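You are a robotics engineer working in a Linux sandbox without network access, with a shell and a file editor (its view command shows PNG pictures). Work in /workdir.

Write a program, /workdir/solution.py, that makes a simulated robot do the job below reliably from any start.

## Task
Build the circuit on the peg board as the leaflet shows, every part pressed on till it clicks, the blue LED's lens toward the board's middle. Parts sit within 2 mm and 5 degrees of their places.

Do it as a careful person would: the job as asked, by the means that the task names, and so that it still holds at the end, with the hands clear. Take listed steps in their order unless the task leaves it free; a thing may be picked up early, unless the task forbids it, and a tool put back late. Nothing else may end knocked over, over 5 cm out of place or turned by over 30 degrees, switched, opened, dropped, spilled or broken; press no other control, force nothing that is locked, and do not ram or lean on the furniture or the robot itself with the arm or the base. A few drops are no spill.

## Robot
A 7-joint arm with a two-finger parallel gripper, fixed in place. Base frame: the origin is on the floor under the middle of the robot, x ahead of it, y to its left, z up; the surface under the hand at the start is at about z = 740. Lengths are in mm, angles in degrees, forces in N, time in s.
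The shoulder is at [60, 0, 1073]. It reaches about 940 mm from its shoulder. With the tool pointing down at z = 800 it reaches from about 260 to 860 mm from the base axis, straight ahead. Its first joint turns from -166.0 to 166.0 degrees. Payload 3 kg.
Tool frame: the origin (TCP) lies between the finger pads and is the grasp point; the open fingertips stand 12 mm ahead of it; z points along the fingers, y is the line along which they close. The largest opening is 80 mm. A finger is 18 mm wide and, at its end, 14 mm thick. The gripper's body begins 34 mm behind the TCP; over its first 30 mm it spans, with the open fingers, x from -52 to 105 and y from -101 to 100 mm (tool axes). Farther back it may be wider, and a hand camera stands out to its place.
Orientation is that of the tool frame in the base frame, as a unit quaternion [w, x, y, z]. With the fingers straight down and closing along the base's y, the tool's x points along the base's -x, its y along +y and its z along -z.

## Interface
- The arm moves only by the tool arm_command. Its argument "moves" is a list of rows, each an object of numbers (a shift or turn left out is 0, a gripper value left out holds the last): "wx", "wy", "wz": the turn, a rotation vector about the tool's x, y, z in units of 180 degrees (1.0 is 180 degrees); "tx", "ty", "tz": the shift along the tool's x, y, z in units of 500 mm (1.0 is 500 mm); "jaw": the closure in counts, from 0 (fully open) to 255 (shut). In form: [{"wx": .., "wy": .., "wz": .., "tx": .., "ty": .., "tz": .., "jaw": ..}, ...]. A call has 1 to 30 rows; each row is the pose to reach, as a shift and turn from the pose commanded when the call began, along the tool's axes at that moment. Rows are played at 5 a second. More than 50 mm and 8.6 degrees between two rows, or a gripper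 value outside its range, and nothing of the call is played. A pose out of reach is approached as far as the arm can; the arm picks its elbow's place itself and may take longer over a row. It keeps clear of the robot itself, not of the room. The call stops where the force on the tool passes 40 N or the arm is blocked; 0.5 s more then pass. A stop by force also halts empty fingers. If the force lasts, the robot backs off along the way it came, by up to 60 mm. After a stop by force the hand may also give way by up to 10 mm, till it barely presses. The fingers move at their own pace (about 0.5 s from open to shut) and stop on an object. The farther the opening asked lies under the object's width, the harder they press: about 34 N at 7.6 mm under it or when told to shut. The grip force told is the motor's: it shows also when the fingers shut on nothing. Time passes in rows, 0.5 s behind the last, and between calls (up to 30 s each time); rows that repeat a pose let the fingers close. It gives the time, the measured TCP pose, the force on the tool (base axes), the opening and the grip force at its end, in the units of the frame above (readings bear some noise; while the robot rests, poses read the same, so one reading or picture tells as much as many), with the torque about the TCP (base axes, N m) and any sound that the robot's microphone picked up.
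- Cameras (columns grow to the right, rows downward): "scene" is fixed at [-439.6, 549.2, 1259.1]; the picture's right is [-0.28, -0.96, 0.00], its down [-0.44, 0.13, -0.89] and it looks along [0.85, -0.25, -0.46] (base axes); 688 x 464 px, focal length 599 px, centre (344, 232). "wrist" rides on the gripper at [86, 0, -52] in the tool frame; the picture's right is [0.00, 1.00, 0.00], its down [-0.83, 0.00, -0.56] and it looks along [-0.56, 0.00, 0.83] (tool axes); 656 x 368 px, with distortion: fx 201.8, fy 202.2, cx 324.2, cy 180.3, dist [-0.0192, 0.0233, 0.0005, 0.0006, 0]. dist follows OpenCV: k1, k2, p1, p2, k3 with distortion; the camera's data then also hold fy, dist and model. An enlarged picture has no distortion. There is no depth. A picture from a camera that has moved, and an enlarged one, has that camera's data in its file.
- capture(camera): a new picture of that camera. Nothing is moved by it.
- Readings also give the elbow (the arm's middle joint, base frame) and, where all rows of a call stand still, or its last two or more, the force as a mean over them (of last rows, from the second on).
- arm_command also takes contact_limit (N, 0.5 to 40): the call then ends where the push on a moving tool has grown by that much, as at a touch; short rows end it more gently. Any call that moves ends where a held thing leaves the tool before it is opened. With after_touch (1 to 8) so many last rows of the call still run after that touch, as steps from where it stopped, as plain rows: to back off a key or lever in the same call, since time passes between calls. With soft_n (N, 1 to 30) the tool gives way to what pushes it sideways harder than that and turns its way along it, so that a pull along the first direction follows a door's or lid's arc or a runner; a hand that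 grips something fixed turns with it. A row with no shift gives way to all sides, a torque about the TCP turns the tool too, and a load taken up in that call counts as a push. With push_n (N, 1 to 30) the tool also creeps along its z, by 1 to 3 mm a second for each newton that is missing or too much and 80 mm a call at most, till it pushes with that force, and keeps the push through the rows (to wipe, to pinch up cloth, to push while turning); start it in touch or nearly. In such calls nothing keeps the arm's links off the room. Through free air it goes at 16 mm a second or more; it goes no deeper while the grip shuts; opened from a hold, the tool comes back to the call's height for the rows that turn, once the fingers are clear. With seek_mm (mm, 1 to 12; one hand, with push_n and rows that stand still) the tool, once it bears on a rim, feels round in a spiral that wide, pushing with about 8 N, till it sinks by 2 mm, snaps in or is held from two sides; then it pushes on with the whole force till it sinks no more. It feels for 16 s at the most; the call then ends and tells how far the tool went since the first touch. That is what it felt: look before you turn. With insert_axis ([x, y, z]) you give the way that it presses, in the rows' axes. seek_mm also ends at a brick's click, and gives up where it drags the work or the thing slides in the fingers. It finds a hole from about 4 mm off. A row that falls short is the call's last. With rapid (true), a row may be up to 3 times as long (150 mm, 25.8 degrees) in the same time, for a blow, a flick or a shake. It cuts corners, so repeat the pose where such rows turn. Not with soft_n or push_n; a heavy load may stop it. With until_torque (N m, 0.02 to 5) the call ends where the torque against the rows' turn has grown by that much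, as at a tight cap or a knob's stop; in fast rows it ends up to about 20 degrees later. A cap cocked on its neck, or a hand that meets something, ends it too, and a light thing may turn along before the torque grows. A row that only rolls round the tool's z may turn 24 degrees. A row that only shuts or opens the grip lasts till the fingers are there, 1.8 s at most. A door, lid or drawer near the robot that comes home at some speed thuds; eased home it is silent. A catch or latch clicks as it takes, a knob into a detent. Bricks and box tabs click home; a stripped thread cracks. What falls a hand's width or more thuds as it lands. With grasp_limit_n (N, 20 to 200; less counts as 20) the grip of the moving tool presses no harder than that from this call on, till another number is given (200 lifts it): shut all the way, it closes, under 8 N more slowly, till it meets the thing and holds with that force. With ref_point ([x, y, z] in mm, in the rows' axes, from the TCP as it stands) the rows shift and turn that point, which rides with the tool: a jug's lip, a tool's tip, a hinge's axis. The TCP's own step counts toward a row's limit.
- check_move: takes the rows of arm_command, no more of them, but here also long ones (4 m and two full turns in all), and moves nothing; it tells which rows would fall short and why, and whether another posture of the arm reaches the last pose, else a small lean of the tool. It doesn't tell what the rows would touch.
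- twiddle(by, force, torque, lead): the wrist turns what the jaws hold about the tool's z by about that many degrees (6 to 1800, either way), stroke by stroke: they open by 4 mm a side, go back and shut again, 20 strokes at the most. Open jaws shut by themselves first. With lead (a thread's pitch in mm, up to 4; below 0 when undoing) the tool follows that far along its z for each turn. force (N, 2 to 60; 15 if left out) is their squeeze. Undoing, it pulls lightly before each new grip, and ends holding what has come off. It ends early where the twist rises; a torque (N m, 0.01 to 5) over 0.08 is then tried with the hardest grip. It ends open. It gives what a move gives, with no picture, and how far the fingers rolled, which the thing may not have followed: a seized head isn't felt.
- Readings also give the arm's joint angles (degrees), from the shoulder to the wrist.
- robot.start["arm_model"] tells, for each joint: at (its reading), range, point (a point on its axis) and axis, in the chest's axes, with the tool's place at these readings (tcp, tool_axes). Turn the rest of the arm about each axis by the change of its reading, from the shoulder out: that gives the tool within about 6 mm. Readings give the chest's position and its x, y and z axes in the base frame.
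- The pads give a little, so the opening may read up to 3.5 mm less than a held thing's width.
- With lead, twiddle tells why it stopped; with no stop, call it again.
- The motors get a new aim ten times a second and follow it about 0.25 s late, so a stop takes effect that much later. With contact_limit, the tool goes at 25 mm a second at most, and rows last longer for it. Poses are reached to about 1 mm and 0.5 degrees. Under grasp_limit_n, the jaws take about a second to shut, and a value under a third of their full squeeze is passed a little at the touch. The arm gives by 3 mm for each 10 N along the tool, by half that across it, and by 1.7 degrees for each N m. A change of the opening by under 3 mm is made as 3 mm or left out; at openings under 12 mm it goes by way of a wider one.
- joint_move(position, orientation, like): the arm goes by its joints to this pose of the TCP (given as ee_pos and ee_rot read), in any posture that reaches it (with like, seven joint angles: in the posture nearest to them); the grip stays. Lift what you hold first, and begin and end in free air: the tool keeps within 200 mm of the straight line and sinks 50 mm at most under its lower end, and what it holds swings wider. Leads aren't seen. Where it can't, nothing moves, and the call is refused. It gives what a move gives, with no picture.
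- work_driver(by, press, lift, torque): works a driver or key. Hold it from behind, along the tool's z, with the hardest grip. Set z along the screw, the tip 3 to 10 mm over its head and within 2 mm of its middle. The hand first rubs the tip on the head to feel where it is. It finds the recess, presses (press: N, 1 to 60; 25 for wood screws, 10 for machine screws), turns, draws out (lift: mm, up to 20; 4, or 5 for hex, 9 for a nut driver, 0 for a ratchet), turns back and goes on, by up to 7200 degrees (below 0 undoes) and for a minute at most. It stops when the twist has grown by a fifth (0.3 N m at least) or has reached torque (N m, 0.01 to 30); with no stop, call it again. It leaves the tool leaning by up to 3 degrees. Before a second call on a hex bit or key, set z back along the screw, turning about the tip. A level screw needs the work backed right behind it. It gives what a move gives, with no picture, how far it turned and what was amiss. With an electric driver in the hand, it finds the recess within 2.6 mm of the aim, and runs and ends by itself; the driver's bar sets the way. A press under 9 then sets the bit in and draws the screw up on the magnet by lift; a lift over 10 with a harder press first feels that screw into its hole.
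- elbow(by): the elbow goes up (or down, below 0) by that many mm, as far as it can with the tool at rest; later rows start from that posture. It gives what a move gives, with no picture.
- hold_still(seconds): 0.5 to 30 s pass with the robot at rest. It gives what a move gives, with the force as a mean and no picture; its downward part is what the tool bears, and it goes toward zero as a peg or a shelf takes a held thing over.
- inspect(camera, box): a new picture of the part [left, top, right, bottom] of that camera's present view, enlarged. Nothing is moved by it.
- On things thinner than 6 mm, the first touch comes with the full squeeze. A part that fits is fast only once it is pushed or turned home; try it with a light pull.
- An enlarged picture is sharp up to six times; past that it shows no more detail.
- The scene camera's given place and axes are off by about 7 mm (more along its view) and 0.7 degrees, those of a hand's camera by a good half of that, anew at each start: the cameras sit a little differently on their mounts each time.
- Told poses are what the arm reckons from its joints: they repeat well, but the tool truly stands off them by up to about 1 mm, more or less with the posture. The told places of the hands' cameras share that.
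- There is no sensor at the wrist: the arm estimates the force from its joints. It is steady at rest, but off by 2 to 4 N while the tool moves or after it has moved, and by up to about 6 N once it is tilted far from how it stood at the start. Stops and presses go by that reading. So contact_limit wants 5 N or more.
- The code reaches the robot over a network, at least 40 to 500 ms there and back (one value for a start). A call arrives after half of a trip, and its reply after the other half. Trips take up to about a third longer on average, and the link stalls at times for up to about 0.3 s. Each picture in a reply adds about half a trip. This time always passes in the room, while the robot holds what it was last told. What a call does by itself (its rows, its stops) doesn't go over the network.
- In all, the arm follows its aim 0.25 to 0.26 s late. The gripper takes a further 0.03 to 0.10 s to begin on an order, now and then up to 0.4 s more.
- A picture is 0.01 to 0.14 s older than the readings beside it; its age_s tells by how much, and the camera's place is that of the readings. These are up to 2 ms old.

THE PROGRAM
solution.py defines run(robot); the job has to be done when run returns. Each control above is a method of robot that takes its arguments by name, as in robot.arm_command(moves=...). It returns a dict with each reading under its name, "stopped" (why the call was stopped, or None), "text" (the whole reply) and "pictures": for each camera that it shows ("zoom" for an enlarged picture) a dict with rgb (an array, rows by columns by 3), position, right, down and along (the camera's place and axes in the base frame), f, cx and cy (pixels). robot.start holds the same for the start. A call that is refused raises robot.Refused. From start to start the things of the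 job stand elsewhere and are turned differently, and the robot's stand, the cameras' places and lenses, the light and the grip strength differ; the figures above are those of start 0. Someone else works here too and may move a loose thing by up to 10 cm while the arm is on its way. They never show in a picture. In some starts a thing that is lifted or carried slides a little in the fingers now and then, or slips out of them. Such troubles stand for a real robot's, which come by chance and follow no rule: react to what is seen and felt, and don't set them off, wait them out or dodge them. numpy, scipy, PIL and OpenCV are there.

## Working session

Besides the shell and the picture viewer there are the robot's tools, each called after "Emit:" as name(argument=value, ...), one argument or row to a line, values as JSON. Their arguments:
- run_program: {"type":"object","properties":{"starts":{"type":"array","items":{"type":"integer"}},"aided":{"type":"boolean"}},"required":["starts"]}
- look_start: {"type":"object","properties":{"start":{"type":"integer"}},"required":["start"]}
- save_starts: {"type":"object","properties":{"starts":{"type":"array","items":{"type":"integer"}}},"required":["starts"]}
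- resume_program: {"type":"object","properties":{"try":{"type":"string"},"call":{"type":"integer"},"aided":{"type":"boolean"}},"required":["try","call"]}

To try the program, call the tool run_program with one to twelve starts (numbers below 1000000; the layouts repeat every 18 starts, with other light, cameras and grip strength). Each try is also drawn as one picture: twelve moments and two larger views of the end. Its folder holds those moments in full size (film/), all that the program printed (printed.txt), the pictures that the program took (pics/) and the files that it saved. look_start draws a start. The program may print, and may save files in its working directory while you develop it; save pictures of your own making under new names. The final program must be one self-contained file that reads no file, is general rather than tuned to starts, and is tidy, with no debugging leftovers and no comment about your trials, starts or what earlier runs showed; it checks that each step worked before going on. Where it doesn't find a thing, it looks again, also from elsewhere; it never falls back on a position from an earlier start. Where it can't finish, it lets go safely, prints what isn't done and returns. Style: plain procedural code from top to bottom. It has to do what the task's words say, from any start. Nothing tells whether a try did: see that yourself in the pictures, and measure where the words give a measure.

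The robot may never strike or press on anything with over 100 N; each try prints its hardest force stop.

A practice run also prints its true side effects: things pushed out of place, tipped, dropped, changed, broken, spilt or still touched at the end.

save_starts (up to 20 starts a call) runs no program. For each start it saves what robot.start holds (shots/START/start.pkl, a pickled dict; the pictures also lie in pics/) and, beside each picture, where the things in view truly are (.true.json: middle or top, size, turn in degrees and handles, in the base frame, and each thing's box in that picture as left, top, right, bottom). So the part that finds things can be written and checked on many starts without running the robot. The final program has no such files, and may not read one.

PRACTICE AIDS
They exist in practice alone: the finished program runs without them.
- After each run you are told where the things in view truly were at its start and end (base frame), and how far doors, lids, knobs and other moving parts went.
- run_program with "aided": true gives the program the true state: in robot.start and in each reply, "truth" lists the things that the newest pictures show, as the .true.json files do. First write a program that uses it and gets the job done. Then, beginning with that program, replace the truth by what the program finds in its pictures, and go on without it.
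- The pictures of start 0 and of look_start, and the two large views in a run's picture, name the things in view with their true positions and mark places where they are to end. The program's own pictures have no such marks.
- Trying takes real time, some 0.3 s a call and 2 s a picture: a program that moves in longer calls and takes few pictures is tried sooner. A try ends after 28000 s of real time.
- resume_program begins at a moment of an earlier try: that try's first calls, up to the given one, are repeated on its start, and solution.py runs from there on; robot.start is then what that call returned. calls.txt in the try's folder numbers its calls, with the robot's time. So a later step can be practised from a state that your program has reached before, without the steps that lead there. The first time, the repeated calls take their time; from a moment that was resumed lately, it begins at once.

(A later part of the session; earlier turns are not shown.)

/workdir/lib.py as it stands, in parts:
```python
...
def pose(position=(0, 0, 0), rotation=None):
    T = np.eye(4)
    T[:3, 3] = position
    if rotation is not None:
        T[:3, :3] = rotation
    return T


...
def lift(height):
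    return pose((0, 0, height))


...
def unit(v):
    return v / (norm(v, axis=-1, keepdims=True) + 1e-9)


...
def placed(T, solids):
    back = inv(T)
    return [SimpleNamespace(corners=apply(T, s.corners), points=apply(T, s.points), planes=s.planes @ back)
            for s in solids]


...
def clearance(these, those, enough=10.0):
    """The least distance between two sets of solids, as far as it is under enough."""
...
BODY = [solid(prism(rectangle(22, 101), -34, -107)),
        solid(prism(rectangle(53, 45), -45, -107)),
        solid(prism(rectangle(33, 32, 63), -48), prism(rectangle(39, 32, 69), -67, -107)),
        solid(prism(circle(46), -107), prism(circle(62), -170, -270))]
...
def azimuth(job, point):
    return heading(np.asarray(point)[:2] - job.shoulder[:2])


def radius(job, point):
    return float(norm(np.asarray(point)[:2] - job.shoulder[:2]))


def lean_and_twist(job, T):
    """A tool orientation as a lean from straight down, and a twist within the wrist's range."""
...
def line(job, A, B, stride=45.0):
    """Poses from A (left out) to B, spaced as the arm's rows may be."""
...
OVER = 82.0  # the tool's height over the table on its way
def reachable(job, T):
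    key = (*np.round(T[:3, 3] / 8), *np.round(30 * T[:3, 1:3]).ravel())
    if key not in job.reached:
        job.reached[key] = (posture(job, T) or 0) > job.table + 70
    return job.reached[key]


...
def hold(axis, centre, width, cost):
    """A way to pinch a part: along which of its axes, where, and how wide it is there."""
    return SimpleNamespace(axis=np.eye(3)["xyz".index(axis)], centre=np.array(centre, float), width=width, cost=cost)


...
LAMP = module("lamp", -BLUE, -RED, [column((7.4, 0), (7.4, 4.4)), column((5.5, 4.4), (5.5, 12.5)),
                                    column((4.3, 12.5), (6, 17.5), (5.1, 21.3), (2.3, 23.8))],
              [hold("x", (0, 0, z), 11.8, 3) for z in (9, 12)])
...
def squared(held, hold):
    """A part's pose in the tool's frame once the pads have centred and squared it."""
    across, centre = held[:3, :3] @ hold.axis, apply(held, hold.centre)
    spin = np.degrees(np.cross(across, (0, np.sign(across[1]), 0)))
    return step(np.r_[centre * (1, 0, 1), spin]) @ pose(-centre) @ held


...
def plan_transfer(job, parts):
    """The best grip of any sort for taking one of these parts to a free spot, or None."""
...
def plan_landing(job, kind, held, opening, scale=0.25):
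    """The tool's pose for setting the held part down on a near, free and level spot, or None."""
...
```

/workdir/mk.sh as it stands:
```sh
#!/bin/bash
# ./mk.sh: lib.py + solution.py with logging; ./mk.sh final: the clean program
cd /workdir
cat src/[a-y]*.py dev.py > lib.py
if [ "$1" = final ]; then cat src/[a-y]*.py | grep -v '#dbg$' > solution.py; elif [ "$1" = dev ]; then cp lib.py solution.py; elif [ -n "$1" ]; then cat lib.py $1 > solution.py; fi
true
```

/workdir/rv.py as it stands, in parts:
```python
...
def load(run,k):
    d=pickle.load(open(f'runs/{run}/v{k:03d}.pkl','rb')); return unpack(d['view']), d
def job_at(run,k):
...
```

```bash
cd /workdir && cat src/k_act.py; cat dev.py; cat t40.py; cat rv.py
```

```text
# ---------------------------------------------------------------- handling the parts

LYING = (0.1, 0.1, 30, 30, 30, 0.1)  # the stiffness of a thing that can only slide on the table


def holding(job):
    return max(0.8, job.load.hold.width - 4.5) < job.reading["opening"] < job.load.hold.width + 3.5


def rise(job):
    """Draws the tool back along its fingers, and up to its height for travelling."""
    start = aim_of(job)
    if start[2, 3] < job.table + OVER - 1:
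        back = start if job.load else start @ lift(-HOVER)
        top = lift(max(0, job.table + OVER - back[2, 3])) @ back
        play(job, line(job, start, back, 10) + line(job, back, top, 20) + [top])


def let_go(job):
    set_jaws(job, min(80, max(job.reading["opening"], job.load.hold.width) + 6))
    job.load = None
    rise(job)


def on_board(job, part):
    return (np.abs(apply(inv(job.board) @ part.pose, part.kind.corners)[:, :2]) < (153, 111)).all(1).any()


def sight_part(job, part):
    """A loose part's pose as seen from close by, or None if it no longer lies there."""
    view = look(job, apply(part.pose, 1.25 * part.kind.corners))
    mark_things(job, view)
    for model in (part.kind, part.kind.print):
        T = fit([view], model, part.pose, (4, 2, 1, 0.6), LYING, np.eye(4))[0]
        agreed, sought = agreement([view], model, T, 1)
        share = agreed / max(sought, 1)  #dbg
        note("hover", round(share, 2), unstep(inv(part.pose) @ T)[[0, 1, 5]], pic=(view, model, T) if share < 0.7 else None)  #dbg
        if agreed > 0.55 * sought and norm(T[:3, 3] - part.pose[:3, 3]) < (1.5 if on_board(job, part) else 4):
            return T
    return part.pose if on_board(job, part) or job.doubt > 2 else None


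def reach_in(job, T):
    """Brings the open fingers to T, minding what they touch. True if they got there."""
    if settle(job, T @ lift(-14)) and move(job, T, stride=7, contact_limit=10):
        settle(job, T)
    if norm(tool_pose(job)[:3, 3] - T[:3, 3]) > 1.5: note("descent failed", str(job.reading["stopped"])[:30], unstep(inv(T) @ tool_pose(job)), job.miss, np.round(job.reading["joint angles"]))  #dbg
    return norm(tool_pose(job)[:3, 3] - T[:3, 3]) < 2.2


def pick(job, grip):
    """Takes the part as planned if it still lies there, and lifts it."""
    part = grip.part
    job.loose = [other for other in job.loose if other is not part]
    job.failed.append(grip.tool)
    T = sight_part(job, part) if travel(job, grip.tool @ lift(-HOVER), grip.opening) else None
    if T is None or not reach_in(job, T @ inv(part.pose) @ grip.tool):
        return False
    job.load, grip.held = grip, squared(inv(tool_pose(job)) @ T, grip.hold)
    set_jaws(job, 0, grasp_limit_n=60)
    note("gripped", job.reading["opening"], job.reading["gripper_force"], grip.held[:3, 3])  #dbg
    if holding(job):
        rise(job)
    if holding(job) and tool_pose(job)[2, 3] > job.table + OVER - 20:
        job.failed.pop()
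        return True
    note("lift failed", job.reading["stopped"], job.reading["opening"])  #dbg
    let_go(job)
    return False


def set_down(job):
    """Sets the held part down on a free spot, as upright as it can be, and looks how it lies. False if it got lost."""
    kind, held = job.load.kind, job.load.held
    for _ in range(3):
        T = plan_landing(job, kind, held, min(80, job.load.hold.width + 6))
        T = job.load.tool if T is None else T
        note("landing", (T @ held)[:3, 3], "tilt", round(tilt_of(T @ held)), "lean", round(180 - tilt_of(T)))  #dbg
        if travel(job, lift(14) @ T) or not holding(job):
            break
        job.failed.append(T)
    arrived = holding(job)
    if arrived:
        move(job, T, stride=3, contact_limit=8)
    note("set down", arrived, str(job.reading["stopped"])[:50], job.reading["opening"], unstep(inv(T) @ tool_pose(job))[:3], np.round(job.reading["joint angles"]))  #dbg
    let_go(job)
    if arrived:
        scan(job, np.r_[apply(T @ held, (0, kind.middle, 0))[:2], job.table + 10], np.full(2, max(kind.size) + 25))
    return arrived


def sight_load(job):
    """Measures how the part sits in the fingers. False if it has slid too far to be pressed on."""
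    kind, held = job.load.kind, job.load.held
    view = look(job, apply(tool_pose(job) @ held, np.clip(1.3 * kind.corners, -55, 55)), past_load=False)

    def tried(x, z, pitch, stiffness):
        start = view.tool @ pose((x, 0, z)) @ pose(held[:3, 3]) @ turn("y", pitch) @ pose(-held[:3, 3]) @ held
        return fit([view], kind.print, start, (3, 2, 1, 0.6), (0.1, 2, 1.5 * stiffness, 0.3, 5 * stiffness, 3), view.tool)

    T, share = tried(0, -0.5, 0, 1)
    if share < 0.8:
        slid = max((tried(*start, 0.3) for start in product((0, 3, -3, 6, -6), (-2, 2), (0, 6, -6))), key=lambda f: f[1])
        note("  slid?", round(share, 2), round(slid[1], 2))  #dbg
        T, share = slid if slid[1] > share + 0.1 else (T, share)
    now = inv(view.tool) @ T
    note("  in hand", round(share, 2), (now - held)[:3, 3], unstep(now @ inv(held))[3:], pic=(view, kind.print, T) if share < 0.8 else None)  #dbg
    if share < 0.55:
        return False
    across, sockets = now[:3, :3] @ job.load.hold.axis, apply(now, (0, 0, -PLATE))
    roll, pitch = np.degrees(np.arctan(across[2] / across[1])), unstep(now @ inv(held))[4]
    job.load.held = pose(sockets) @ turn("x", -np.clip(roll, -3, 3)) @ pose(-sockets) @ now  # the studs forgive that much
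    return abs(pitch) < 4 and abs(roll) < 11


def press(job, T, force=31.0):
    """Presses straight down with the force from T, where the part would be home, and lets up. True if it snapped."""
    job.heard = ""
    if not settle(job, lift(3.5) @ T):
        return False
    T, outward = lift(-3.5) @ aim_of(job), unit((T[:3, 3] - job.shoulder)[:2])

    def lowered(depths):
        """The arm leans outward as it presses, which aiming inward makes up for."""
        return [pose(np.r_[-0.22 * max(depth, 0) * outward, -depth]) @ T for depth in depths]

    depth, goal = -3.5, force / 3
    for _ in range(4):
        depths = [*np.arange(depth + 1, 1.5, 1.0), *np.arange(max(depth + 1.5, 2), goal, 1.5)]
        through = play(job, lowered(depths + [goal] * 3), pressing=True)
        missing = force - job.reading["ft_force"][2]
        note("press", round(goal, 1), job.heard, str(job.reading["stopped"])[:30], job.reading["ft_force"], (tool_pose(job) - T)[2, 3].round(1))  #dbg
        if "snap" in job.heard or missing < 3 or job.load and not holding(job):
            break
        depth, goal = (goal, min(19, goal + missing / 2)) if through else (0, goal)
    play(job, lowered([min(goal, 3), 0, 0] if through else [0, 0]), pressing=True)
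    return "snap" in job.heard


def press_ends(job, kind, seat):
    """Presses a seated part on with a fingertip on each of its ends."""
    ways = [seat @ lift(12.5) @ turn("z", side) @ DOWN for side in (90, -90)]
    T = min(ways, key=lambda T: twisting(job, aim_of(job), T))
    snapped = travel(job, lift(12) @ T, min(70, 2 * kind.studs[-1] - 14)) and press(job, T)
    rise(job)
    return snapped


def bring_over(job):
    """Brings the held part close over its place, following the board if that is moved. Gives the place's pose, or None."""
    for _ in range(3):
        T = job.board @ job.load.seat @ inv(job.load.held)
        if not has_room(job, lift(1.5) @ T, job.load.hold.width + 5, obstacles(job), 0):
            note("no room there")  #dbg
            return None
        if not (travel(job, lift(job.table + OVER - T[2, 3]) @ T) and holding(job)):
            return None
        high = sight_board(job, [look(job, [T[:3, 3]], 1)])
        if high is not None:
            T = high @ job.load.seat @ inv(job.load.held)
            if not (move(job, lift(9) @ T, stride=20) and holding(job)):
                note("lowering failed", str(job.reading["stopped"])[:40], job.miss)  #dbg
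                return None
            low = sight_board(job, [look(job, [T[:3, 3]], 1)])
            if low is not None:
                return high @ step(unstep(inv(high) @ low) / 2) @ job.load.seat
        if not follow_board(job):
            return None
    return None


def press_on(job):
    """Carries the held part to its place and presses it on. False if it is still loose, in the hand or not."""
    kind = job.load.kind
    for offset in (0, 1.2, -1.2):
        seat = bring_over(job)
        if seat is None or not sight_load(job):
            break
        T = seat @ inv(job.load.held) @ pose((offset, 0, 0))
        if not has_room(job, T, job.load.hold.width + 5, solids_of(job.done, job.board) + job.tall, 0):
            note("no room as held")  #dbg
            break
        if kind is BATTERY:  # it cannot be held over its studs
            press(job, T, 7)
            let_go(job)
            if press_ends(job, kind, seat):
                return True
            job.loose.append(SimpleNamespace(kind=kind, pose=lift(1) @ seat))
            return False
        if press(job, T):
            note("  truth", (inv(tool_pose(job)) @ seat - job.load.held)[:3, 3])  #dbg
            let_go(job)
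            return True
    rise(job)
    return False


def shift_board(job):
    """Draws the board clear of the leaflet, by a link that is fast on it."""
    shift = plan_shift(job)
    note("== shift board", shift if shift is None else shift[:3, 3])  #dbg
    links = [place for place in job.done if place.kind in (TWO, THREE, SIX) and shift is not None]
    for place, side in product(sorted(links, key=lambda place: norm(place.pose[:2, 3])), (0, 180)):
        grip = place.pose @ turn("z", side) @ DOWN @ lift(-7.5)
        solids = scenery(job) + solids_of([other for other in job.done if other is not place], job.board)
        if has_room(job, job.board @ grip, 20, solids) and travel(job, lift(HOVER) @ job.board @ grip, 20):
            board = sight_board(job, [look(job, [job.board[:3, 3]], 1)])
            if board is None or not reach_in(job, board @ grip):
                return False
            set_jaws(job, 0)
            move(job, shift @ aim_of(job), stride=3, contact_limit=20)
            note("shifted", job.reading["stopped"], job.reading["ft_force"], job.reading["opening"])  #dbg
            job.board = pose((tool_pose(job) - board @ grip)[:3, 3] * (1, 1, 0)) @ job.board
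            set_jaws(job, 20)
            rise(job)
            job.reference = look_over_board(job)
            return True
    return False


import pickle as _pickle, time as _time
np.set_printoptions(precision=2, suppress=True, linewidth=200)
def pack(v):
    d = dict(vars(v)); d['image'] = cv2.imencode('.png', v.image[..., :3].astype(np.uint8))[1]; d['clear'] = np.packbits(v.clear > .5)
    return {k: d[k] for k in ('told', 'pose', 'f', 'image', 'centre', 'clear', 'tool', 'opening') if k in d}
def unpack(d):
    v = SimpleNamespace(**d); rgb = cv2.imdecode(v.image, 1); h, w = rgb.shape[:2]
    v.image = np.dstack([rgb, np.zeros((h, w))]).astype(np.float32); v.clear = np.unpackbits(v.clear)[:h*w].reshape(h, w).astype(np.float32); return v
def dump(name, obj): _pickle.dump(obj, open(name + '.pkl', 'wb'))
def bgr(v): return v.image[..., 2::-1].clip(0, 255).astype(np.uint8).copy()
def overlay(v, model, T, im=None, col=(0, 255, 0), up=1):
    im = cv2.resize(bgr(v), None, fx=up, fy=up, interpolation=cv2.INTER_CUBIC) if im is None else im
    e = model.edges; eye = (inv(T) @ v.pose)[:3, 3]
    f = np.einsum("nij,nj->ni", e["faces"], eye - e["at"]); e = e[f.prod(1) < 0]
    e = e[~crossings(model.solids, e['at'], eye)[0]]
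    for p in pixels(v, e['at'], T):
        if np.abs(p).max() < 3000: cv2.circle(im, tuple(int(round(16*((x+.5)*up-.5))) for x in p), 12, col, -1, cv2.LINE_AA, 4)
    return im
_LOG = dict(n=0, k=0, t0=_time.time())
def note(*a, pic=None):
    txt = ' '.join(str(np.round(x, 2)) if isinstance(x, np.ndarray) and x.dtype.kind == 'f' or isinstance(x, list) and x and all(isinstance(y, float) for y in x) else str(x) for x in a)
    if pic is not None:
        _LOG['n'] += 1; txt += f" [{_LOG['n']}]"
        cv2.imwrite(f"o{_LOG['n']:03d}.jpg", overlay(*pic))
    with open('log.txt', 'a') as f: f.write(f"{_time.time() - _LOG['t0']:.0f} {txt}\n")
_look = look
def look(job, points, zoom=6.0, past_load=True):
    v = _look(job, points, zoom, past_load); _LOG['k'] = v.k = _LOG.get('k', 0) + 1
    st = {k: getattr(job, k) for k in ('board', 'correction', 'table', 'plan', 'leaflet', 'grounds', 'white', 'clutter', 'tall', 'perches', 'failed', 'doubt', 'shift') if hasattr(job, k)}
    st['loose'] = [(p.kind.name, p.pose) for p in job.loose]; st['done'] = [p.name for p in job.done]; st['seats'] = [p.pose for p in job.done]
    dump(f"v{_LOG['k']:03d}", dict(view=pack(v), state=st, n=_LOG['n'], time=job.reading['time']))
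    return v

_identify = identify
def identify(job, views, frame, half, scale=0.5):
    n = len(job.loose); _identify(job, views, frame, half, scale)
    if _LOG['k']: open('scans.txt', 'a').write(repr((_LOG['k'] - len(views) + 1, len(views), frame.round(3).tolist(), [float(h) for h in half], [(p.kind.name, round(tilt_of(p.pose))) for p in job.loose[n:]])) + '\n')
from rv import *
from sheet import sheet
run=sys.argv[1]; job,_=job_at(run,int(sys.argv[2])); ims=[]
print([(g.colour.round(2),np.ptp(g.solid.corners,axis=0).round()) for g in job.grounds],job.white)
for k in sys.argv[3:]:
    v=load(run,int(k))[0]; mark_things(job,v); im=bgr(v)
    for g in job.grounds:
        m=np.uint8(covered(v,[g.solid])); cv2.drawContours(im,cv2.findContours(m,cv2.RETR_LIST,cv2.CHAIN_APPROX_NONE)[0],-1,(0,255,255),1)
    ims+=[im,cv2.cvtColor((v.image[...,3]*np.where(v.known,1,.4)).astype(np.uint8),cv2.COLOR_GRAY2BGR)]
sheet(ims,'view/a.jpg',2,656)
from lib import *
import pickle, glob, sys
KINDS={k.name:k for k in (TWO,THREE,SIX,RESISTOR,SWITCH,FUSE,LED,CAPACITOR,LAMP,MOTOR,BATTERY,OVERTURNED)}
def load(run,k):
    d=pickle.load(open(f'runs/{run}/v{k:03d}.pkl','rb')); return unpack(d['view']), d
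def job_at(run,k):
    v,d=load(run,k); s=int(run.split('start')[1])%18
    start=pickle.load(open(f'shots/{s}/start.pkl','rb'))
    job=new_job(SimpleNamespace(start=start)); st=dict(d['state'])
    st['loose']=[SimpleNamespace(kind=KINDS[n],pose=T) for n,T in st['loose']]
    st['done']=[p for p in places_of_circuit() if p.name in st['done']]
    for p in st['done']:
        if 'seats' in st: p.pose=st['seats'][d['state']['done'].index(p.name)]
    job.todo=[p for p in job.todo if p.name not in [q.name for q in st['done']]]
    vars(job).update(st); job.aim=v.tool; job.shift=np.zeros(3)
    return job,v
def listing(run,a=1,b=999):
    for f in sorted(glob.glob(f'runs/{run}/v*.pkl'))[a-1:b]:
        d=pickle.load(open(f,'rb')); print(f[-7:-4],'n',d['n'],'t',round(d['time']),'f',round(d['view']['f']),d['view']['tool'][:3,3].round(),len(d['state']['loose']),len(d['state']['done']))
if __name__=='__main__': listing(sys.argv[1],int(sys.argv[2]),int(sys.argv[3]))
```

```bash
cd /workdir && ls runs | tr '\n' ' '; echo; python - <<'E'
import json
t=json.load(open('shots/3/pics/'+[f for f in __import__('os').listdir('shots/3/pics') if 'scene' in f and 'true' in f][0]))
print(json.dumps(t)[:2500])
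E
du -sh runs; df -h . | tail -1
```

```text
002_start1 003_start0 004_start0 005_start0 006_start0 007_start0 008_start0 009_start0 009_start1 009_start2 009_start3 009_start4 009_start5 010_start10 010_start11 010_start12 010_start13 010_start14 010_start15 010_start16 010_start17 010_start6 010_start7 010_start8 010_start9 011_start12 011_start13 011_start15 011_start17 011_start6 011_start9 012_start0 012_start5 013_start0 013_start2 013_start4 013_start5 014_start4 015_start1 015_start15 015_start2 015_start4 015_start6 015_start9 016_start9 017_start9 018_start9 019_start9 020_start19 020_start26 021_start21 021_start25 021_start28 021_start29 022_start25 022_start28 023_start30 023_start31 023_start32 023_start34 024_start24 024_start27 024_start31 024_start35 025_start19 025_start26 025_start29 025_start32 026_start19 026_start26 026_start29 026_start30 026_start32 026_start34 027_start21 027_start24 027_start28 027_start31 
{"time_s": 0.0, "things": [{"name": "peg board", "centre": [561.0, 32.0, 750.0], "size": [310.0, 226.0, 20.0], "yaw": -89.0, "tilt": 0, "foot_top_z": [740.0, 759.0], "box": [233, 201, 390, 308]}, {"name": "battery block", "centre": [634.0, 400.0, 757.0], "size": [78.0, 63.0, 21.0], "yaw": 87.0, "tilt": 0, "foot_top_z": [746.0, 767.0], "box": [158, 356, 229, 409]}, {"name": "six-stud link", "centre": [576.0, 368.0, 751.0], "size": [154.0, 13.0, 10.0], "yaw": -87.0, "tilt": 0, "foot_top_z": [746.0, 756.0], "box": [220, 333, 265, 418]}, {"name": "six-stud link", "centre": [526.0, 337.0, 751.0], "size": [154.0, 13.0, 10.0], "yaw": -91.0, "tilt": 0, "foot_top_z": [746.0, 756.0], "box": [262, 325, 306, 405]}, {"name": "three-stud link", "centre": [484.0, 389.0, 751.0], "size": [70.0, 13.0, 10.0], "yaw": -93.0, "tilt": 0, "foot_top_z": [746.0, 756.0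], "box": [290, 375, 316, 418]}, {"name": "three-stud link", "centre": [504.0, 231.0, 751.0], "size": [70.0, 13.0, 10.0], "yaw": 9.0, "tilt": 0, "foot_top_z": [746.0, 756.0], "box": [298, 312, 343, 322]}, {"name": "three-stud link", "centre": [441.0, 390.0, 751.0], "size": [70.0, 13.0, 10.0], "yaw": -92.0, "tilt": 0, "foot_top_z": [746.0, 756.0], "box": [322, 381, 346, 425]}, {"name": "two-stud link", "centre": [432.0, 254.0, 751.0], "size": [42.0, 13.0, 10.0], "yaw": 87.0, "tilt": 0, "foot_top_z": [746.0, 756.0], "box": [355, 323, 370, 344]}, {"name": "two-stud link", "centre": [398.0, 389.0, 751.0], "size": [42.0, 13.0, 10.0], "yaw": -95.0, "tilt": 0, "foot_top_z": [746.0, 756.0], "box": [358, 394, 376, 422]}, {"name": "two-stud link", "centre": [399.0, 329.0, 751.0], "size": [42.0, 13.0, 10.0], "yaw": 178.0, "tilt": 0, "foot_top_z": [746.0, 756.0], "box": [360, 367, 391, 381]}, {"name": "two-stud link", "centre": [429.0, 300.0, 751.0], "size": [42.0, 13.0, 10.0], "yaw": -178.0, "tilt": 0, "foot_top_z": [746.0, 756.0], "box": [343, 349, 373, 361]}, {"name": "slide switch module", "centre": [550.0, -331.0, 751.0], "size": [78.0, 22.0, 10.0], "yaw": -88.0, "tilt": 0, "foot_top_z": [746.0, 756.0], "box": [356, 161, 370, 175]}, {"name": "fuse module", "centre": [415.0, -367.0, 749.0], "size": [78.0, 22.0, 10.0], "yaw": -84.0, "tilt": 4, "foot_top_z": [742.0, 757.0], "box": [415, 162, 425, 175]}, {"name": "resistor module", "centre": [417.0, -168.0, 749.0], "size": [78.0, 22.0, 10.0], "yaw": -14.0, "tilt": 12, "foot_top_z": [737.0, 760.0], "box": [391, 198, 426, 214]}, {"name": "resistor module", "centre": [501.0, -390.0,
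9.1G	runs
/dev/vda        252G   11G   71G  14% /
```

```bash
cd /workdir && cut -c1-220 runs/027_start31/log.txt | grep -n -i -A14 -B2 "transfer lamp" | head -120
```

```text
304-1554 landing [668.8   69.53 761.18] tilt 101 lean 20
305-1560 set down True None 19.2 [ 0.56  0.49 -0.5 ] [ 24.  42. -18. 117. -17.  10.  54.]
306:1569 == transfer lamp [709. 275. 757.] tilt 92 [1. 0. 0.] [ 0.  0. 12.] 20.8 cost 7.1 lean 34
307-1573 hover 0.65 [-0.19 -0.02  0.11] [4]
308-1583 gripped 13.9 43.1 [-10.15   0.    14.94]
309-1585 landing [286.33 307.7  748.2 ] tilt 0 lean 58
310-1593 travel None [356.05 179.3  822.86] for [280.21 303.85 778.74] from [696.03 266.7  822.35] 180 [ 37.48 -20.06  40.8   -4.08  -0.53  29.55] [ -83.   66.   66.  169. -164.   46.    0.]
311-1594 travel None [352.85 178.1  823.66] for [280.21 303.85 778.74] from [356.05 179.3  822.86] 180 [ 20.5  128.31  30.06 -10.83  -8.51  91.5 ] [ -85.   67.   65.  170. -164.   47.   -2.]
312-1594 landing [275.71 319.66 748.2 ] tilt 0 lean 58
313-1595 travel None [349.65 176.   823.86] for [269.2  316.53 778.74] from [352.85 178.1  823.66] 180 [  7.39 161.52   8.88  -7.27 -12.59  87.25] [ -85.   66.   65.  171. -164.   47.   -2.]
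314-1597 travel None [345.55 175.   825.06] for [269.2  316.53 778.74] from [349.65 176.   823.86] 180 [  6.21 160.64   4.75  -7.27 -12.59  87.25] [ -86.   66.   65.  171. -164.   47.   -2.]
315-1597 landing [265.09 331.63 748.2 ] tilt 0 lean 58
316-1598 travel None [342.15 173.1  825.86] for [258.57 328.51 778.74] from [345.55 175.   825.06] 180 [  7.44 176.27   5.21  -7.13 -12.77  87.23] [ -87.   66.   65.  172. -164.   46.   -2.]
317-1599 travel None [338.35 172.2  827.26] for [258.57 328.51 778.74] from [342.15 173.1  825.86] 180 [  6.59 175.44   1.24  -7.28 -13.42  87.16] [ -88.   65.   66.  172. -163.   46.   -2.]
318-1601 set down True None 14.3 [ 54.45 169.62 -28.24] [ -82.   58.   69.  172. -164.   45.    6.]
319-1603 travel None [327.55 172.4  827.96] for [341.29 342.05 836.58] from [336.35 177.7  825.86] 180 [ 61.09 -89.58  15.09  44.09 -28.29 -58.83] [ -84.   57.   70.  174. -164.   45.    5.]
320-1605 travel None [324.25 170.8  828.36] for [341.29 342.05 836.58] from [327.55 172.4  827.96] 180 [ 64.21 -87.62  15.01  43.88 -27.95 -58.84] [ -82.   51.   74.  174. -164.   43.   13.]
```

```bash
cd /workdir && cut -c1-240 runs/027_start31/log.txt | sed -n 285,345p; cat runs/027_start31/printed.txt | tail -5
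```

```text
1450 hover 1.0 [0.24 0.17 0.04]
1457 gripped 21.1 43.2 [23.87 -0.    7.3 ]
1459 landing [668.8   69.53 754.2 ] tilt 0 lean 4
1464 set down True None 21.1 [ 0.22 -0.44 -0.32] [   9.   38.   -1.  116.   -6.   24. -125.]
1473 == direct resistor T9-V9 [669.  69. 754.] 0.0 31.2
1476 elbow [ 38.  38. -32. 112.  31.  39.  28.] [ 17.  32. -10. 113.  10.  35.  42.]
1478 hover 1.0 [-0.04  0.14 -0.04]
1484 gripped 21.1 43.1 [-0.12 -0.    6.81]
1492 board 0.91 [ 0.29  0.3   0.04 -0.03  0.04 -0.02]
1495 board 0.84 [ 0.06 -0.12 -0.19 -0.03  0.07  0.06]
1496   in hand 0.96 [ 0.12  0.13 -0.43] [3.74 0.09 0.08]
1508 press 10.3 snap None [-2.4 -0.7 18.4] -0.4
1510   truth [-0.02  0.03 -0.32]
1515 board 0.93 [-0.33 -0.29 -0.36 -0.07  0.02 -0.03]
1518 board 0.94 [ 0.2  -0.06 -0.12 -0.08 -0.03 -0.  ]
1518   check 1.0 [-0.21  0.16 -0.78  0.09] resistor T9-V9
1532 == transfer motor [861. 172. 755.] tilt 101 [1. 0. 0.] [ 0.  0. 17.] 28.8 cost 30.8 lean 20
1544 hover 1.0 [-0.08  0.14 -0.03]
1552 gripped 19.2 43.3 [17.77  0.   -3.98]
1554 landing [668.8   69.53 761.18] tilt 101 lean 20
1560 set down True None 19.2 [ 0.56  0.49 -0.5 ] [ 24.  42. -18. 117. -17.  10.  54.]
1569 == transfer lamp [709. 275. 757.] tilt 92 [1. 0. 0.] [ 0.  0. 12.] 20.8 cost 7.1 lean 34
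1573 hover 0.65 [-0.19 -0.02  0.11] [4]
1583 gripped 13.9 43.1 [-10.15   0.    14.94]
1585 landing [286.33 307.7  748.2 ] tilt 0 lean 58
1593 travel None [356.05 179.3  822.86] for [280.21 303.85 778.74] from [696.03 266.7  822.35] 180 [ 37.48 -20.06  40.8   -4.08  -0.53  29.55] [ -83.   66.   66.  169. -164.   46.    0.]
1594 travel None [352.85 178.1  823.66] for [280.21 303.85 778.74] from [356.05 179.3  822.86] 180 [ 20.5  128.31  30.06 -10.83  -8.51  91.5 ] [ -85.   67.   65.  170. -164.   47.   -2.]
1594 landing [275.71 319.66 748.2 ] tilt 0 lean 58
1595 travel None [349.65 176.   823.86] for [269.2  316.53 778.74] from [352.85 178.1  823.66] 180 [  7.39 161.52   8.88  -7.27 -12.59  87.25] [ -85.   66.   65.  171. -164.   47.   -2.]
1597 travel None [345.55 175.   825.06] for [269.2  316.53 778.74] from [349.65 176.   823.86] 180 [  6.21 160.64   4.75  -7.27 -12.59  87.25] [ -86.   66.   65.  171. -164.   47.   -2.]
1597 landing [265.09 331.63 748.2 ] tilt 0 lean 58
1598 travel None [342.15 173.1  825.86] for [258.57 328.51 778.74] from [345.55 175.   825.06] 180 [  7.44 176.27   5.21  -7.13 -12.77  87.23] [ -87.   66.   65.  172. -164.   46.   -2.]
1599 travel None [338.35 172.2  827.26] for [258.57 328.51 778.74] from [342.15 173.1  825.86] 180 [  6.59 175.44   1.24  -7.28 -13.42  87.16] [ -88.   65.   66.  172. -163.   46.   -2.]
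1601 set down True None 14.3 [ 54.45 169.62 -28.24] [ -82.   58.   69.  172. -164.   45.    6.]
1603 travel None [327.55 172.4  827.96] for [341.29 342.05 836.58] from [336.35 177.7  825.86] 180 [ 61.09 -89.58  15.09  44.09 -28.29 -58.83] [ -84.   57.   70.  174. -164.   45.    5.]
1605 travel None [324.25 170.8  828.36] for [341.29 342.05 836.58] from [327.55 172.4  827.96] 180 [ 64.21 -87.62  15.01  43.88 -27.95 -58.84] [ -82.   51.   74.  174. -164.   43.   13.]
1606 travel None [324.39 170.54 828.29] for [240.35 404.45 836.58] from [324.49 170.54 828.29] 180 [  64.35 -182.43   15.11   43.73  -27.91  -58.87] [ -82.   51.   74.  174. -164.   43.   13.]
1607 travel None [324.39 170.54 828.29] for [240.35 404.45 836.58] from [324.39 170.54 828.29] 180 [  64.35 -182.43   15.11   43.73  -27.91  -58.87] [ -82.   51.   74.  174. -164.   43.   13.]
1609 travel None [324.43 170.53 828.27] for [423.04 401.04 955.26] from [324.43 170.53 828.27] 180 [ 34.09 -84.73 133.03  43.68 -34.63 -71.39] [ -82.   51.   74.  174. -164.   43.   13.]
1610 travel None [324.43 170.53 828.27] for [423.04 401.04 955.26] from [324.43 170.53 828.27] 180 [ 34.09 -84.73 133.03  43.68 -34.63 -71.39] [ -82.   51.   74.  174. -164.   43.   13.]
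1612 board 0.66 [ 0.57 -0.55  0.08 -0.06  0.07  0.01]
1613 travel None [324.43 170.53 828.27] for [507.23 314.73 955.26] from [324.43 170.53 828.27] 180 [ 35.65  -3.94 133.25  43.68 -34.62 -71.38] [ -82.   51.   74.  174. -164.   43.   13.]
1614 travel None [324.43 170.53 828.27] for [507.23 314.73 955.26] from [324.43 170.53 828.27] 180 [ 35.65  -3.94 133.25  43.68 -34.62 -71.38] [ -82.   51.   74.  174. -164.   43.   13.]
1615 board 0.66 [ 0.02  0.12  0.02 -0.05  0.07 -0.03]
1615 unwind refused
1615 search 251 ref 243
1616 travel None [324.43 170.53 828.26] for [ 574.44  185.67 1204.55] from [324.43 170.53 828.26] 180 [ -9.49  87.91 377.36  41.97 -34.13 -74.95] [ -82.   51.   74.  174. -164.   43.   13.]
1617 travel None [324.43 170.53 828.26] for [ 574.44  185.67 1204.55] from [324.43 170.53 828.26] 180 [ -9.49  87.91 377.36  41.97 -34.13 -74.95] [ -82.   51.   74.  174. -164.   43.   13.]
1619 travel None [324.43 170.53 828.27] for [ 307.54  487.64 1204.55] from [324.43 170.53 828.27] 180 [  -9.49 -182.47  377.36   41.97  -34.13  -74.95] [ -82.   51.   74.  174. -164.   43.   13.]
1620 travel None [324.43 170.53 828.27] for [ 307.54  487.64 1204.55] from [324.43 170.53 828.27] 180 [  -9.49 -182.47  377.36   41.97  -34.13  -74.95] [ -82.   51.   74.  174. -164.   43.   13.]
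1625 hunt 253 lamp [363.27 260.79 783.9 ] share 0.51 [(42, 28), (7, 141), (15, 142), (30, 147)] [5]
1625 searched board [] strays 0
1625 == transfer switch [728. 138. 759.] tilt 91 [1. 0. 0.] [ 0.   0.  -2.1] 80 cost 16.4 lean 20
1628 travel None [324.43 170.53 828.26] for [725.81 125.12 792.55] from [324.43 170.53 828.26] 180 [ 14.74 403.53 -12.05  35.21   4.32 -46.05] [ -82.   51.   74.  174. -164.   43.   13.]
1629 travel None [324.43 170.53 828.26] for [725.81 125.12 792.55] from [324.43 170.53 828.26] 180 [ 14.74 403.53 -12.05  35.21   4.32 -46.05] [ -82.   51.   74.  174. -164.   43.   13.]
1630 travel None [324.43 170.53 828.26] for [423.16 400.34 955.26] from [324.43 170.53 828.26] 180 [ 33.65 -84.34 132.97  43.68 -34.63 -71.41] [ -82.   51.   74.  174. -164.   43.   13.]
1632 travel None [324.43 170.53 828.26] for [423.16 400.34 955.26] from [324.43 170.53 828.26] 180 [ 33.65 -84.34 132.97  43.68 -34.63 -71.41] [ -82.   51.   74.  174. -164.   43.   13.]
1633 board 0.66 [-0.02 -0.11  0.07 -0.05  0.07  0.02]
1634 travel None [324.43 170.53 828.26] for [507.24 314.73 955.26] from [324.43 170.53 828.26] 180 [ 35.65  -3.94 133.25  43.68 -34.63 -71.38] [ -82.   51.   74.  174. -164.   43.   13.]
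1635 travel None [324.43 170.53 828.26] for [507.24 314.73 955.26] from [324.43 170.53 828.26] 180 [ 35.65  -3.94 133.25  43.68 -34.63 -71.38] [ -82.   51.   74.  174. -164.   43.   13.]
1636 board 0.66 [ 0.04  0.13  0.01 -0.04  0.07 -0.02]
```

```bash
cd /workdir && ls runs/027_start31 | grep -v '^[vo][0-9]' ; python - <<'E'
import json,glob
for s in range(18):
    f=glob.glob(f'shots/{s}/pics/*scene*.true.json')[0]
    t=json.load(open(f))
    names=set(x['name'] for x in t['things'])
    for x in t['things']:
        if 'leaf' in x['name'] or 'stand' in x['name'] or 'peg board' in x['name']: print(s,x['name'],x['centre'],x['size'],x['yaw'],x['tilt'], end=' | ')
    print()
print(names)
E
```

```text
calls.txt
film
film.png
log.txt
patch094.pkl
patch163.pkl
patch182.pkl
patch253.pkl
patch257.pkl
patch261.pkl
patch278.pkl
pics
printed.txt
scans.txt
solution.py
0 peg board [408.0, 313.0, 750.0] [310.0, 226.0, 20.0] 54.0 0 | 
1 peg board [540.0, 75.0, 750.0] [310.0, 226.0, 20.0] -90.0 0 | 
2 peg board [372.0, 437.0, 750.0] [310.0, 226.0, 20.0] -139.0 0 | 
3 peg board [561.0, 32.0, 750.0] [310.0, 226.0, 20.0] -89.0 0 | 
4 peg board [409.0, 456.0, 750.0] [310.0, 226.0, 20.0] -48.0 0 | 
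5 peg board [438.0, 295.0, 750.0] [310.0, 226.0, 20.0] 39.0 0 | 
6 peg board [417.0, 444.0, 750.0] [310.0, 226.0, 20.0] -45.0 0 | 
7 peg board [501.0, 446.0, 750.0] [310.0, 226.0, 20.0] -46.0 0 | 
8 peg board [418.0, 440.0, 750.0] [310.0, 226.0, 20.0] -42.0 0 | 
9 peg board [350.0, 442.0, 750.0] [310.0, 226.0, 20.0] -132.0 0 | 
10 peg board [412.0, 384.0, 750.0] [310.0, 226.0, 20.0] -46.0 0 | 
11 peg board [358.0, 475.0, 750.0] [310.0, 226.0, 20.0] -46.0 0 | 
12 peg board [355.0, 455.0, 750.0] [310.0, 226.0, 20.0] -133.0 0 | 
13 peg board [470.0, 364.0, 750.0] [310.0, 226.0, 20.0] -45.0 0 | 
14 peg board [399.0, 435.0, 750.0] [310.0, 226.0, 20.0] -45.0 0 | 
15 peg board [391.0, 438.0, 750.0] [310.0, 226.0, 20.0] -144.0 0 | 
16 peg board [440.0, 489.0, 750.0] [310.0, 226.0, 20.0] -46.0 0 | 
17 peg board [465.0, 477.0, 750.0] [310.0, 226.0, 20.0] -146.0 0 | 
{'slide switch module', 'fuse module', 'six-stud link', 'resistor module', 'peg board', 'two-stud link', 'three-stud link', 'battery block'}
```

```bash
cd /workdir && ./mk.sh && python - <<'E'
from rv import *
job,v=job_at('027_start31',243)
print(job.arm_model['range'])
E
python rv.py 027_start31 243 250; grep -n -i "joint_move" runs/027_start31/calls.txt | tail -3 | cut -c1-400; grep -c . runs/027_start31/calls.txt; for r in runs/02[0-7]*; do n=$(grep -c "travel None" $r/log.txt); m=$(grep "travel None" $r/log.txt | grep -c "\] 180 \["); echo -n "$(basename $r):$n/$m "; done
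```

```text
[[-164.  164.]
 [ -99.   99.]
 [-164.  164.]
 [   6.  174.]
 [-164.  164.]
 [ -33.  179.]
 [-209.  119.]]
243 n 3 t 1366 f 398 [424. 402. 955.] 5 14
244 n 3 t 1368 f 399 [507. 316. 955.] 5 14
245 n 3 t 1386 f 640 [869. 171. 784.] 4 15
246 n 3 t 1408 f 394 [724.  16. 837.] 4 15
247 n 3 t 1410 f 400 [710. 135. 837.] 4 15
248 n 3 t 1415 f 880 [682. 258. 787.] 4 15
249 n 4 t 1443 f 592 [324. 171. 828.] 4 15
250 n 4 t 1445 f 595 [324. 171. 828.] 4 15
1234:1234 1800.8 s joint_move
1237:1237 1805.6 s joint_move
1258:1258 1838.4 s joint_move
1259
020_start19:0/0 020_start26:0/0 021_start21:0/0 021_start25:0/0 021_start28:/0 021_start29:0/0 022_start25:0/0 022_start28:0/0 023_start30:0/0 023_start31:0/0 023_start32:0/0 023_start34:0/0 024_start24:8/0 024_start27:0/0 024_start31:0/0 024_start35:1/0 025_start19:0/0 025_start26:0/0 025_start29:0/0 025_start32:0/0 026_start19:0/0 026_start26:0/0 026_start29:2/0 026_start30:0/0 026_start32:0/0 026_start34:0/0 027_start21:0/0 027_start24:2/0 027_start28:4/0 027_start31:38/38 grep: runs/021_start28/log.txt: No such file or directory
grep: runs/021_start28/log.txt: No such file or directory
```

```bash
cd /workdir && cat t35.py; cat > t41.py <<'E'
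from rv import *
job,v=job_at('027_start31',248)
start=lift(822.35-v.tool[2,3])@v.tool@np.eye(4); start[:3,3]=(696.03,266.7,822.35)
job.aim=start
print([(p.kind.name,p.pose[:3,3].round()) for p in job.loose])
job7,_=job_at('027_start31',247)
lamp=[p for p in job7.loose if p.kind is LAMP][0]
g=plan_transfer(job7,[lamp]); print(g.tool.round(2), g.cost, g.hold)
held=squared(inv(g.tool)@lamp.pose,g.hold)
T=plan_landing(job,LAMP,held,g.hold.width+6)
print(T.round(2), lean_and_twist(job,start), lean_and_twist(job,T), azimuth(job,start[:3,3]),azimuth(job,T[:3,3]), radius(job,T[:3,3]))
T=lift(14)@T
ends = [lift(max(0, job.table + OVER - P[2, 3])) @ P for P in (start, T)]
for back in (-80,-40,0, 40, 80, 120, 180):
    inward = [pose(-back * np.append(unit((P[:3, 3] - job.shoulder)[:2]), 0)) @ P for P in ends]
    stops = [start, ends[0], *inward, ends[1]]
    path = [P for A, B in zip(stops, stops[1:]) if not np.allclose(A, B) for P in line(job, A, B)]
    print(back,[ (int(reachable(job,P)), int(clearance(placed(P,BODY),job.tall))) for P in path])
E
python t41.py
```

```text
from rv import *
import time
for k in (78,82):
    job,v=job_at('023_start31',k)
    parts=[p for p in job.loose if p.kind is THREE]
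    if k==82:
        V=[load('023_start31',j)[0] for j in (91,92)]
        for v in V: mark_things(job,v)
        job.loose=[p for p in job.loose if p.kind is not THREE]
        identify(job,V,pose((263,552,job.table)),(78,78)); parts=job.loose[-1:]
    t=time.time(); g=plan_transfer(job,parts); print(time.time()-t,round(tilt_of(g.part.pose)),g.hold.axis,g.cost,180-tilt_of(g.tool),(inv(g.tool)@g.part.pose)[:3,3])
    held=squared(inv(g.tool)@g.part.pose,g.hold); job.aim=g.tool; job.loose=[p for p in job.loose if p is not g.part]
    T=plan_landing(job,THREE,held,77); print(' landing tilt',tilt_of(T@held),180-tilt_of(T),(T@held)[:3,3])
[('capacitor', array([685., 197., 755.])), ('capacitor', array([581., 121., 754.])), ('switch', array([728., 138., 759.])), ('motor', array([665.,  71., 758.]))]
[[ -0.68  -0.55   0.48 694.67]
 [ -0.47   0.84   0.29 265.46]
 [ -0.56  -0.03  -0.83 763.83]
 [  0.     0.     0.     1.  ]] 7.074330362230729 namespace(axis=array([1., 0., 0.]), centre=array([ 0.,  0., 12.]), width=11.8, cost=3)
[[  0.43   0.58   0.69 269.53]
 [  0.3   -0.82   0.49 315.32]
 [  0.85  -0.    -0.53 765.06]
 [  0.     0.     0.     1.  ]] (array([ 17.16, -29.21,   0.  ]), 33.75933369744553) (array([ 33.42, -47.53,   0.  ]), 215.11136652173587) 22.761378155534054 56.400145347457 378.80873925996826
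-80 [(1, 10), (1, 10), (1, 10), (1, 10), (1, 10), (1, 10), (1, 10), (1, 10), (1, 10), (1, 10), (1, 10), (0, 10), (0, 10), (0, 10), (0, 10), (0, 10), (0, 10), (0, 10), (0, 10), (0, 10), (0, 10), (0, 10), (0, 10), (0, 10), (0, 10), (1, 10), (1, 10), (1, 10), (1, 10), (1, 10)]
-40 [(1, 10), (1, 10), (1, 10), (1, 10), (1, 10), (1, 10), (1, 10), (1, 10), (1, 10), (0, 10), (0, 10), (0, 10), (0, 10), (0, 10), (0, 10), (0, 10), (0, 10), (0, 10), (0, 10), (0, 10), (0, 10), (0, 10), (0, 10), (0, 10), (1, 10), (1, 10), (1, 10), (1, 10)]
0 [(1, 10), (1, 10), (1, 10), (1, 10), (1, 10), (1, 10), (0, 10), (0, 10), (0, 10), (0, 10), (0, 10), (0, 10), (0, 10), (0, 10), (0, 10), (0, 10), (0, 10), (0, 10), (0, 10), (0, 10), (0, 10), (0, 10), (0, 10), (1, 10), (1, 10), (1, 10)]
40 [(1, 10), (1, 10), (1, 10), (1, 10), (1, 10), (1, 10), (0, 10), (0, 10), (0, 10), (0, 10), (0, 10), (0, 10), (0, 10), (0, 10), (0, 10), (0, 10), (0, 10), (0, 10), (0, 10), (0, 10), (0, 10), (0, 10), (0, 10), (0, 10), (0, 10), (1, 10), (0, 10), (1, 10)]
80 [(1, 10), (1, 10), (1, 10), (1, 10), (1, 10), (0, 10), (0, 10), (0, 10), (0, 10), (0, 10), (0, 10), (0, 10), (0, 10), (0, 10), (0, 10), (0, 10), (0, 10), (0, 10), (0, 10), (0, 10), (0, 10), (0, 10), (0, 10), (0, 10), (0, 10), (0, 10), (0, 10), (0, 10), (0, 10), (1, 10)]
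120 [(1, 10), (1, 10), (1, 10), (1, 10), (1, 10), (0, 10), (0, 10), (0, 10), (0, 10), (0, 10), (0, 10), (0, 10), (0, 10), (0, 10), (0, 10), (0, 10), (0, 10), (0, 10), (0, 10), (0, 10), (0, 10), (0, 10), (0, 10), (0, 10), (0, 10), (0, 10), (0, 10), (0, 10), (0, 10), (0, 10), (0, 10), (1, 10)]
180 [(1, 10), (1, 10), (1, 10), (1, 10), (0, 10), (0, 10), (0, 10), (0, 10), (0, 10), (0, 10), (0, 10), (0, 10), (0, 10), (0, 10), (0, 10), (0, 10), (0, 10), (0, 10), (0, 10), (0, 10), (0, 10), (0, 10), (0, 10), (0, 10), (0, 10), (0, 10), (0, 10), (0, 10), (0, 10), (0, 10), (0, 10), (0, 10), (0, 10), (1, 10)]
```

```bash
cd /workdir && grep "travel None" runs/024_start24/log.txt runs/024_start35/log.txt runs/026_start29/log.txt runs/027_start24/log.txt runs/027_start28/log.txt | cut -c1-250; python - <<'E'
import re,glob,numpy as np
# joint angle statistics at set down
rows=[]
for f in glob.glob('/workdir/runs/02*/log.txt'):
    for l in open(f):
        if 'set down' in l or 'elbow' in l or 'unwind' in l:
            m=re.findall(r'\[([^\]]*)\]',l)
            for x in m:
                v=[float(a) for a in x.split()] if re.fullmatch(r'[-\d. ]+',x) else []
                if len(v)==7: rows.append(v)
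rows=np.array(rows); print(len(rows)); print(np.percentile(rows,[0,1,5,50,95,99,100],axis=0).round())
E
```

```text
runs/024_start24/log.txt:857 travel None [760.27 251.35 823.4 ] for [763.19 252.63 791.97] from [478.14 418.34 951.58] 0 [-13.18   1.32 -28.68  -0.15   0.21   0.2 ] [  15.   77.    5.   28.    5.   92. -151.]
runs/024_start24/log.txt:859 travel None [758.67 251.25 792.5 ] for [763.19 252.63 791.97] from [760.27 251.35 823.4 ] 0 [-4.06  2.32  0.87  0.26  0.05  0.01] [  15.   80.    8.   28.    3.   89. -151.]
runs/024_start24/log.txt:981 travel None [757.34 253.96 800.66] for [759.62 254.55 788.71] from [478.08 418.3  952.22] 0 [ -6.06   1.07 -10.52  -0.01   0.28  -0.29] [  12.   79.   17.   29.   -7.   90. -148.]
runs/024_start24/log.txt:983 travel None [757.04 253.16 810.96] for [759.62 254.55 788.71] from [757.34 253.96 800.66] 0 [ -9.69   1.91 -20.16   0.07   0.05   0.29] [  14.   78.   11.   29.   -1.   91. -149.]
runs/024_start24/log.txt:1174 travel None [757.06 253.71 822.86] for [759.57 255.01 789.23] from [478.3  417.98 952.02] 0 [-13.54   1.84 -30.86   0.06  -0.06   0.18] [  11.   78.   24.   28.  -13.   93. -146.]
runs/024_start24/log.txt:1177 travel None [758.36 254.51 823.06] for [759.57 255.01 789.23] from [757.06 253.71 822.86] 0 [-12.58   0.78 -31.43  -0.09   0.43  -0.28] [  13.   80.   19.   24.   -9.   94. -148.]
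runs/024_start24/log.txt:1213 travel None [757.97 251.5  822.65] for [764.58 253.55 788.26] from [810.05 227.28 831.98] 40 [-5.51  3.49  2.34  0.09  0.08 -0.09] [  10.   80.   26.   26.  -15.   94. -146.]
runs/024_start24/log.txt:1214 travel None [757.87 251.2  823.65] for [764.58 253.55 788.26] from [757.97 251.5  822.65] 0 [-5.88  3.81  1.41 -0.02  0.09 -0.07] [  10.   78.   24.   29.  -14.   92. -146.]
runs/024_start35/log.txt:876 travel None [439.49 390.04 818.04] for [439.52 391.95 822.78] from [439.69 392.64 785.74] 0 [ 1.56  1.12  4.74 -0.39 -0.39  0.3 ] [ 23.  26.  21. 127. -18.  29. -66.]
runs/026_start29/log.txt:1232 travel None [651.91 388.21 786.72] for [656.4  389.97 786.9 ] from [255.71 391.03 836.29] 0 [-4.14  0.9   2.31  0.04  0.07  0.68] [  29.   80.    4.   28.    5.   98. -160.]
runs/026_start29/log.txt:1234 travel None [652.01 387.41 787.02] for [656.4  389.97 786.9 ] from [651.91 388.21 786.72] 0 [-4.32  1.7   2.06 -0.19  0.18  0.27] [  29.   81.    6.   26.    3.   98. -160.]
runs/027_start24/log.txt:1824 travel None [759.23 254.29 823.8 ] for [763.09 252.69 792.07] from [454.08 394.78 955.53] 0 [-4.16 -0.73  0.6  -0.08  0.23  1.19] [  15.   77.    8.   28.    3.   92. -149.]
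runs/027_start24/log.txt:1825 travel None [759.13 254.29 824.3 ] for [763.09 252.69 792.07] from [759.23 254.29 823.8 ] 0 [-4.42 -0.72  0.17 -0.17  0.25  1.32] [  15.   77.    8.   28.    3.   92. -149.]
runs/027_start28/log.txt:584 travel None [697.04 -41.95 866.22] for [694.28 -43.97 864.56] from [747.29  71.93 832.12] 0 [-3.21  1.96 -0.6  -0.29  0.07 -0.23] [  7.  28.  -9. 121.  23.  13. -24.]
runs/027_start28/log.txt:591 travel None [168.19 537.61 827.63] for [167.26 536.67 831.24] from [276.44 502.14 831.43] 0 [-1.54 -0.61  3.46  0.06  0.31 -0.03] [ 77.  25.   2. 123.  -0.  38.   6.]
runs/027_start28/log.txt:1967 travel None [597.44 133.78 826.57] for [594.3  117.09 828.77] from [600.38 151.23 822.31] 0 [ -5.85 -16.09   0.47 -47.9  -17.37 108.17] [ 71.  50. -52. 143.  -2. -33.   2.]
runs/027_start28/log.txt:1968 travel None [597.44 133.68 826.67] for [594.3  117.09 828.77] from [597.44 133.78 826.57] 0 [ -5.73 -16.01   0.49 -46.89 -17.62 106.95] [ 72.  50. -52. 143.  -2. -33.   1.]
975
[[-116.  -24.  -63.   44. -164.  -32. -208.]
 [ -61.  -15.  -51.   54.  -88.  -24. -192.]
 [ -22.   -6.  -38.   80.  -40.    8. -151.]
 [  43.   17.   -1.  112.    0.   57.    0.]
 [  86.   58.   35.  142.   39.   82.   88.]
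 [ 101.   71.   59.  158.   76.   97.  109.]
 [ 132.   82.  132.  172.  141.  115.  118.]]
```

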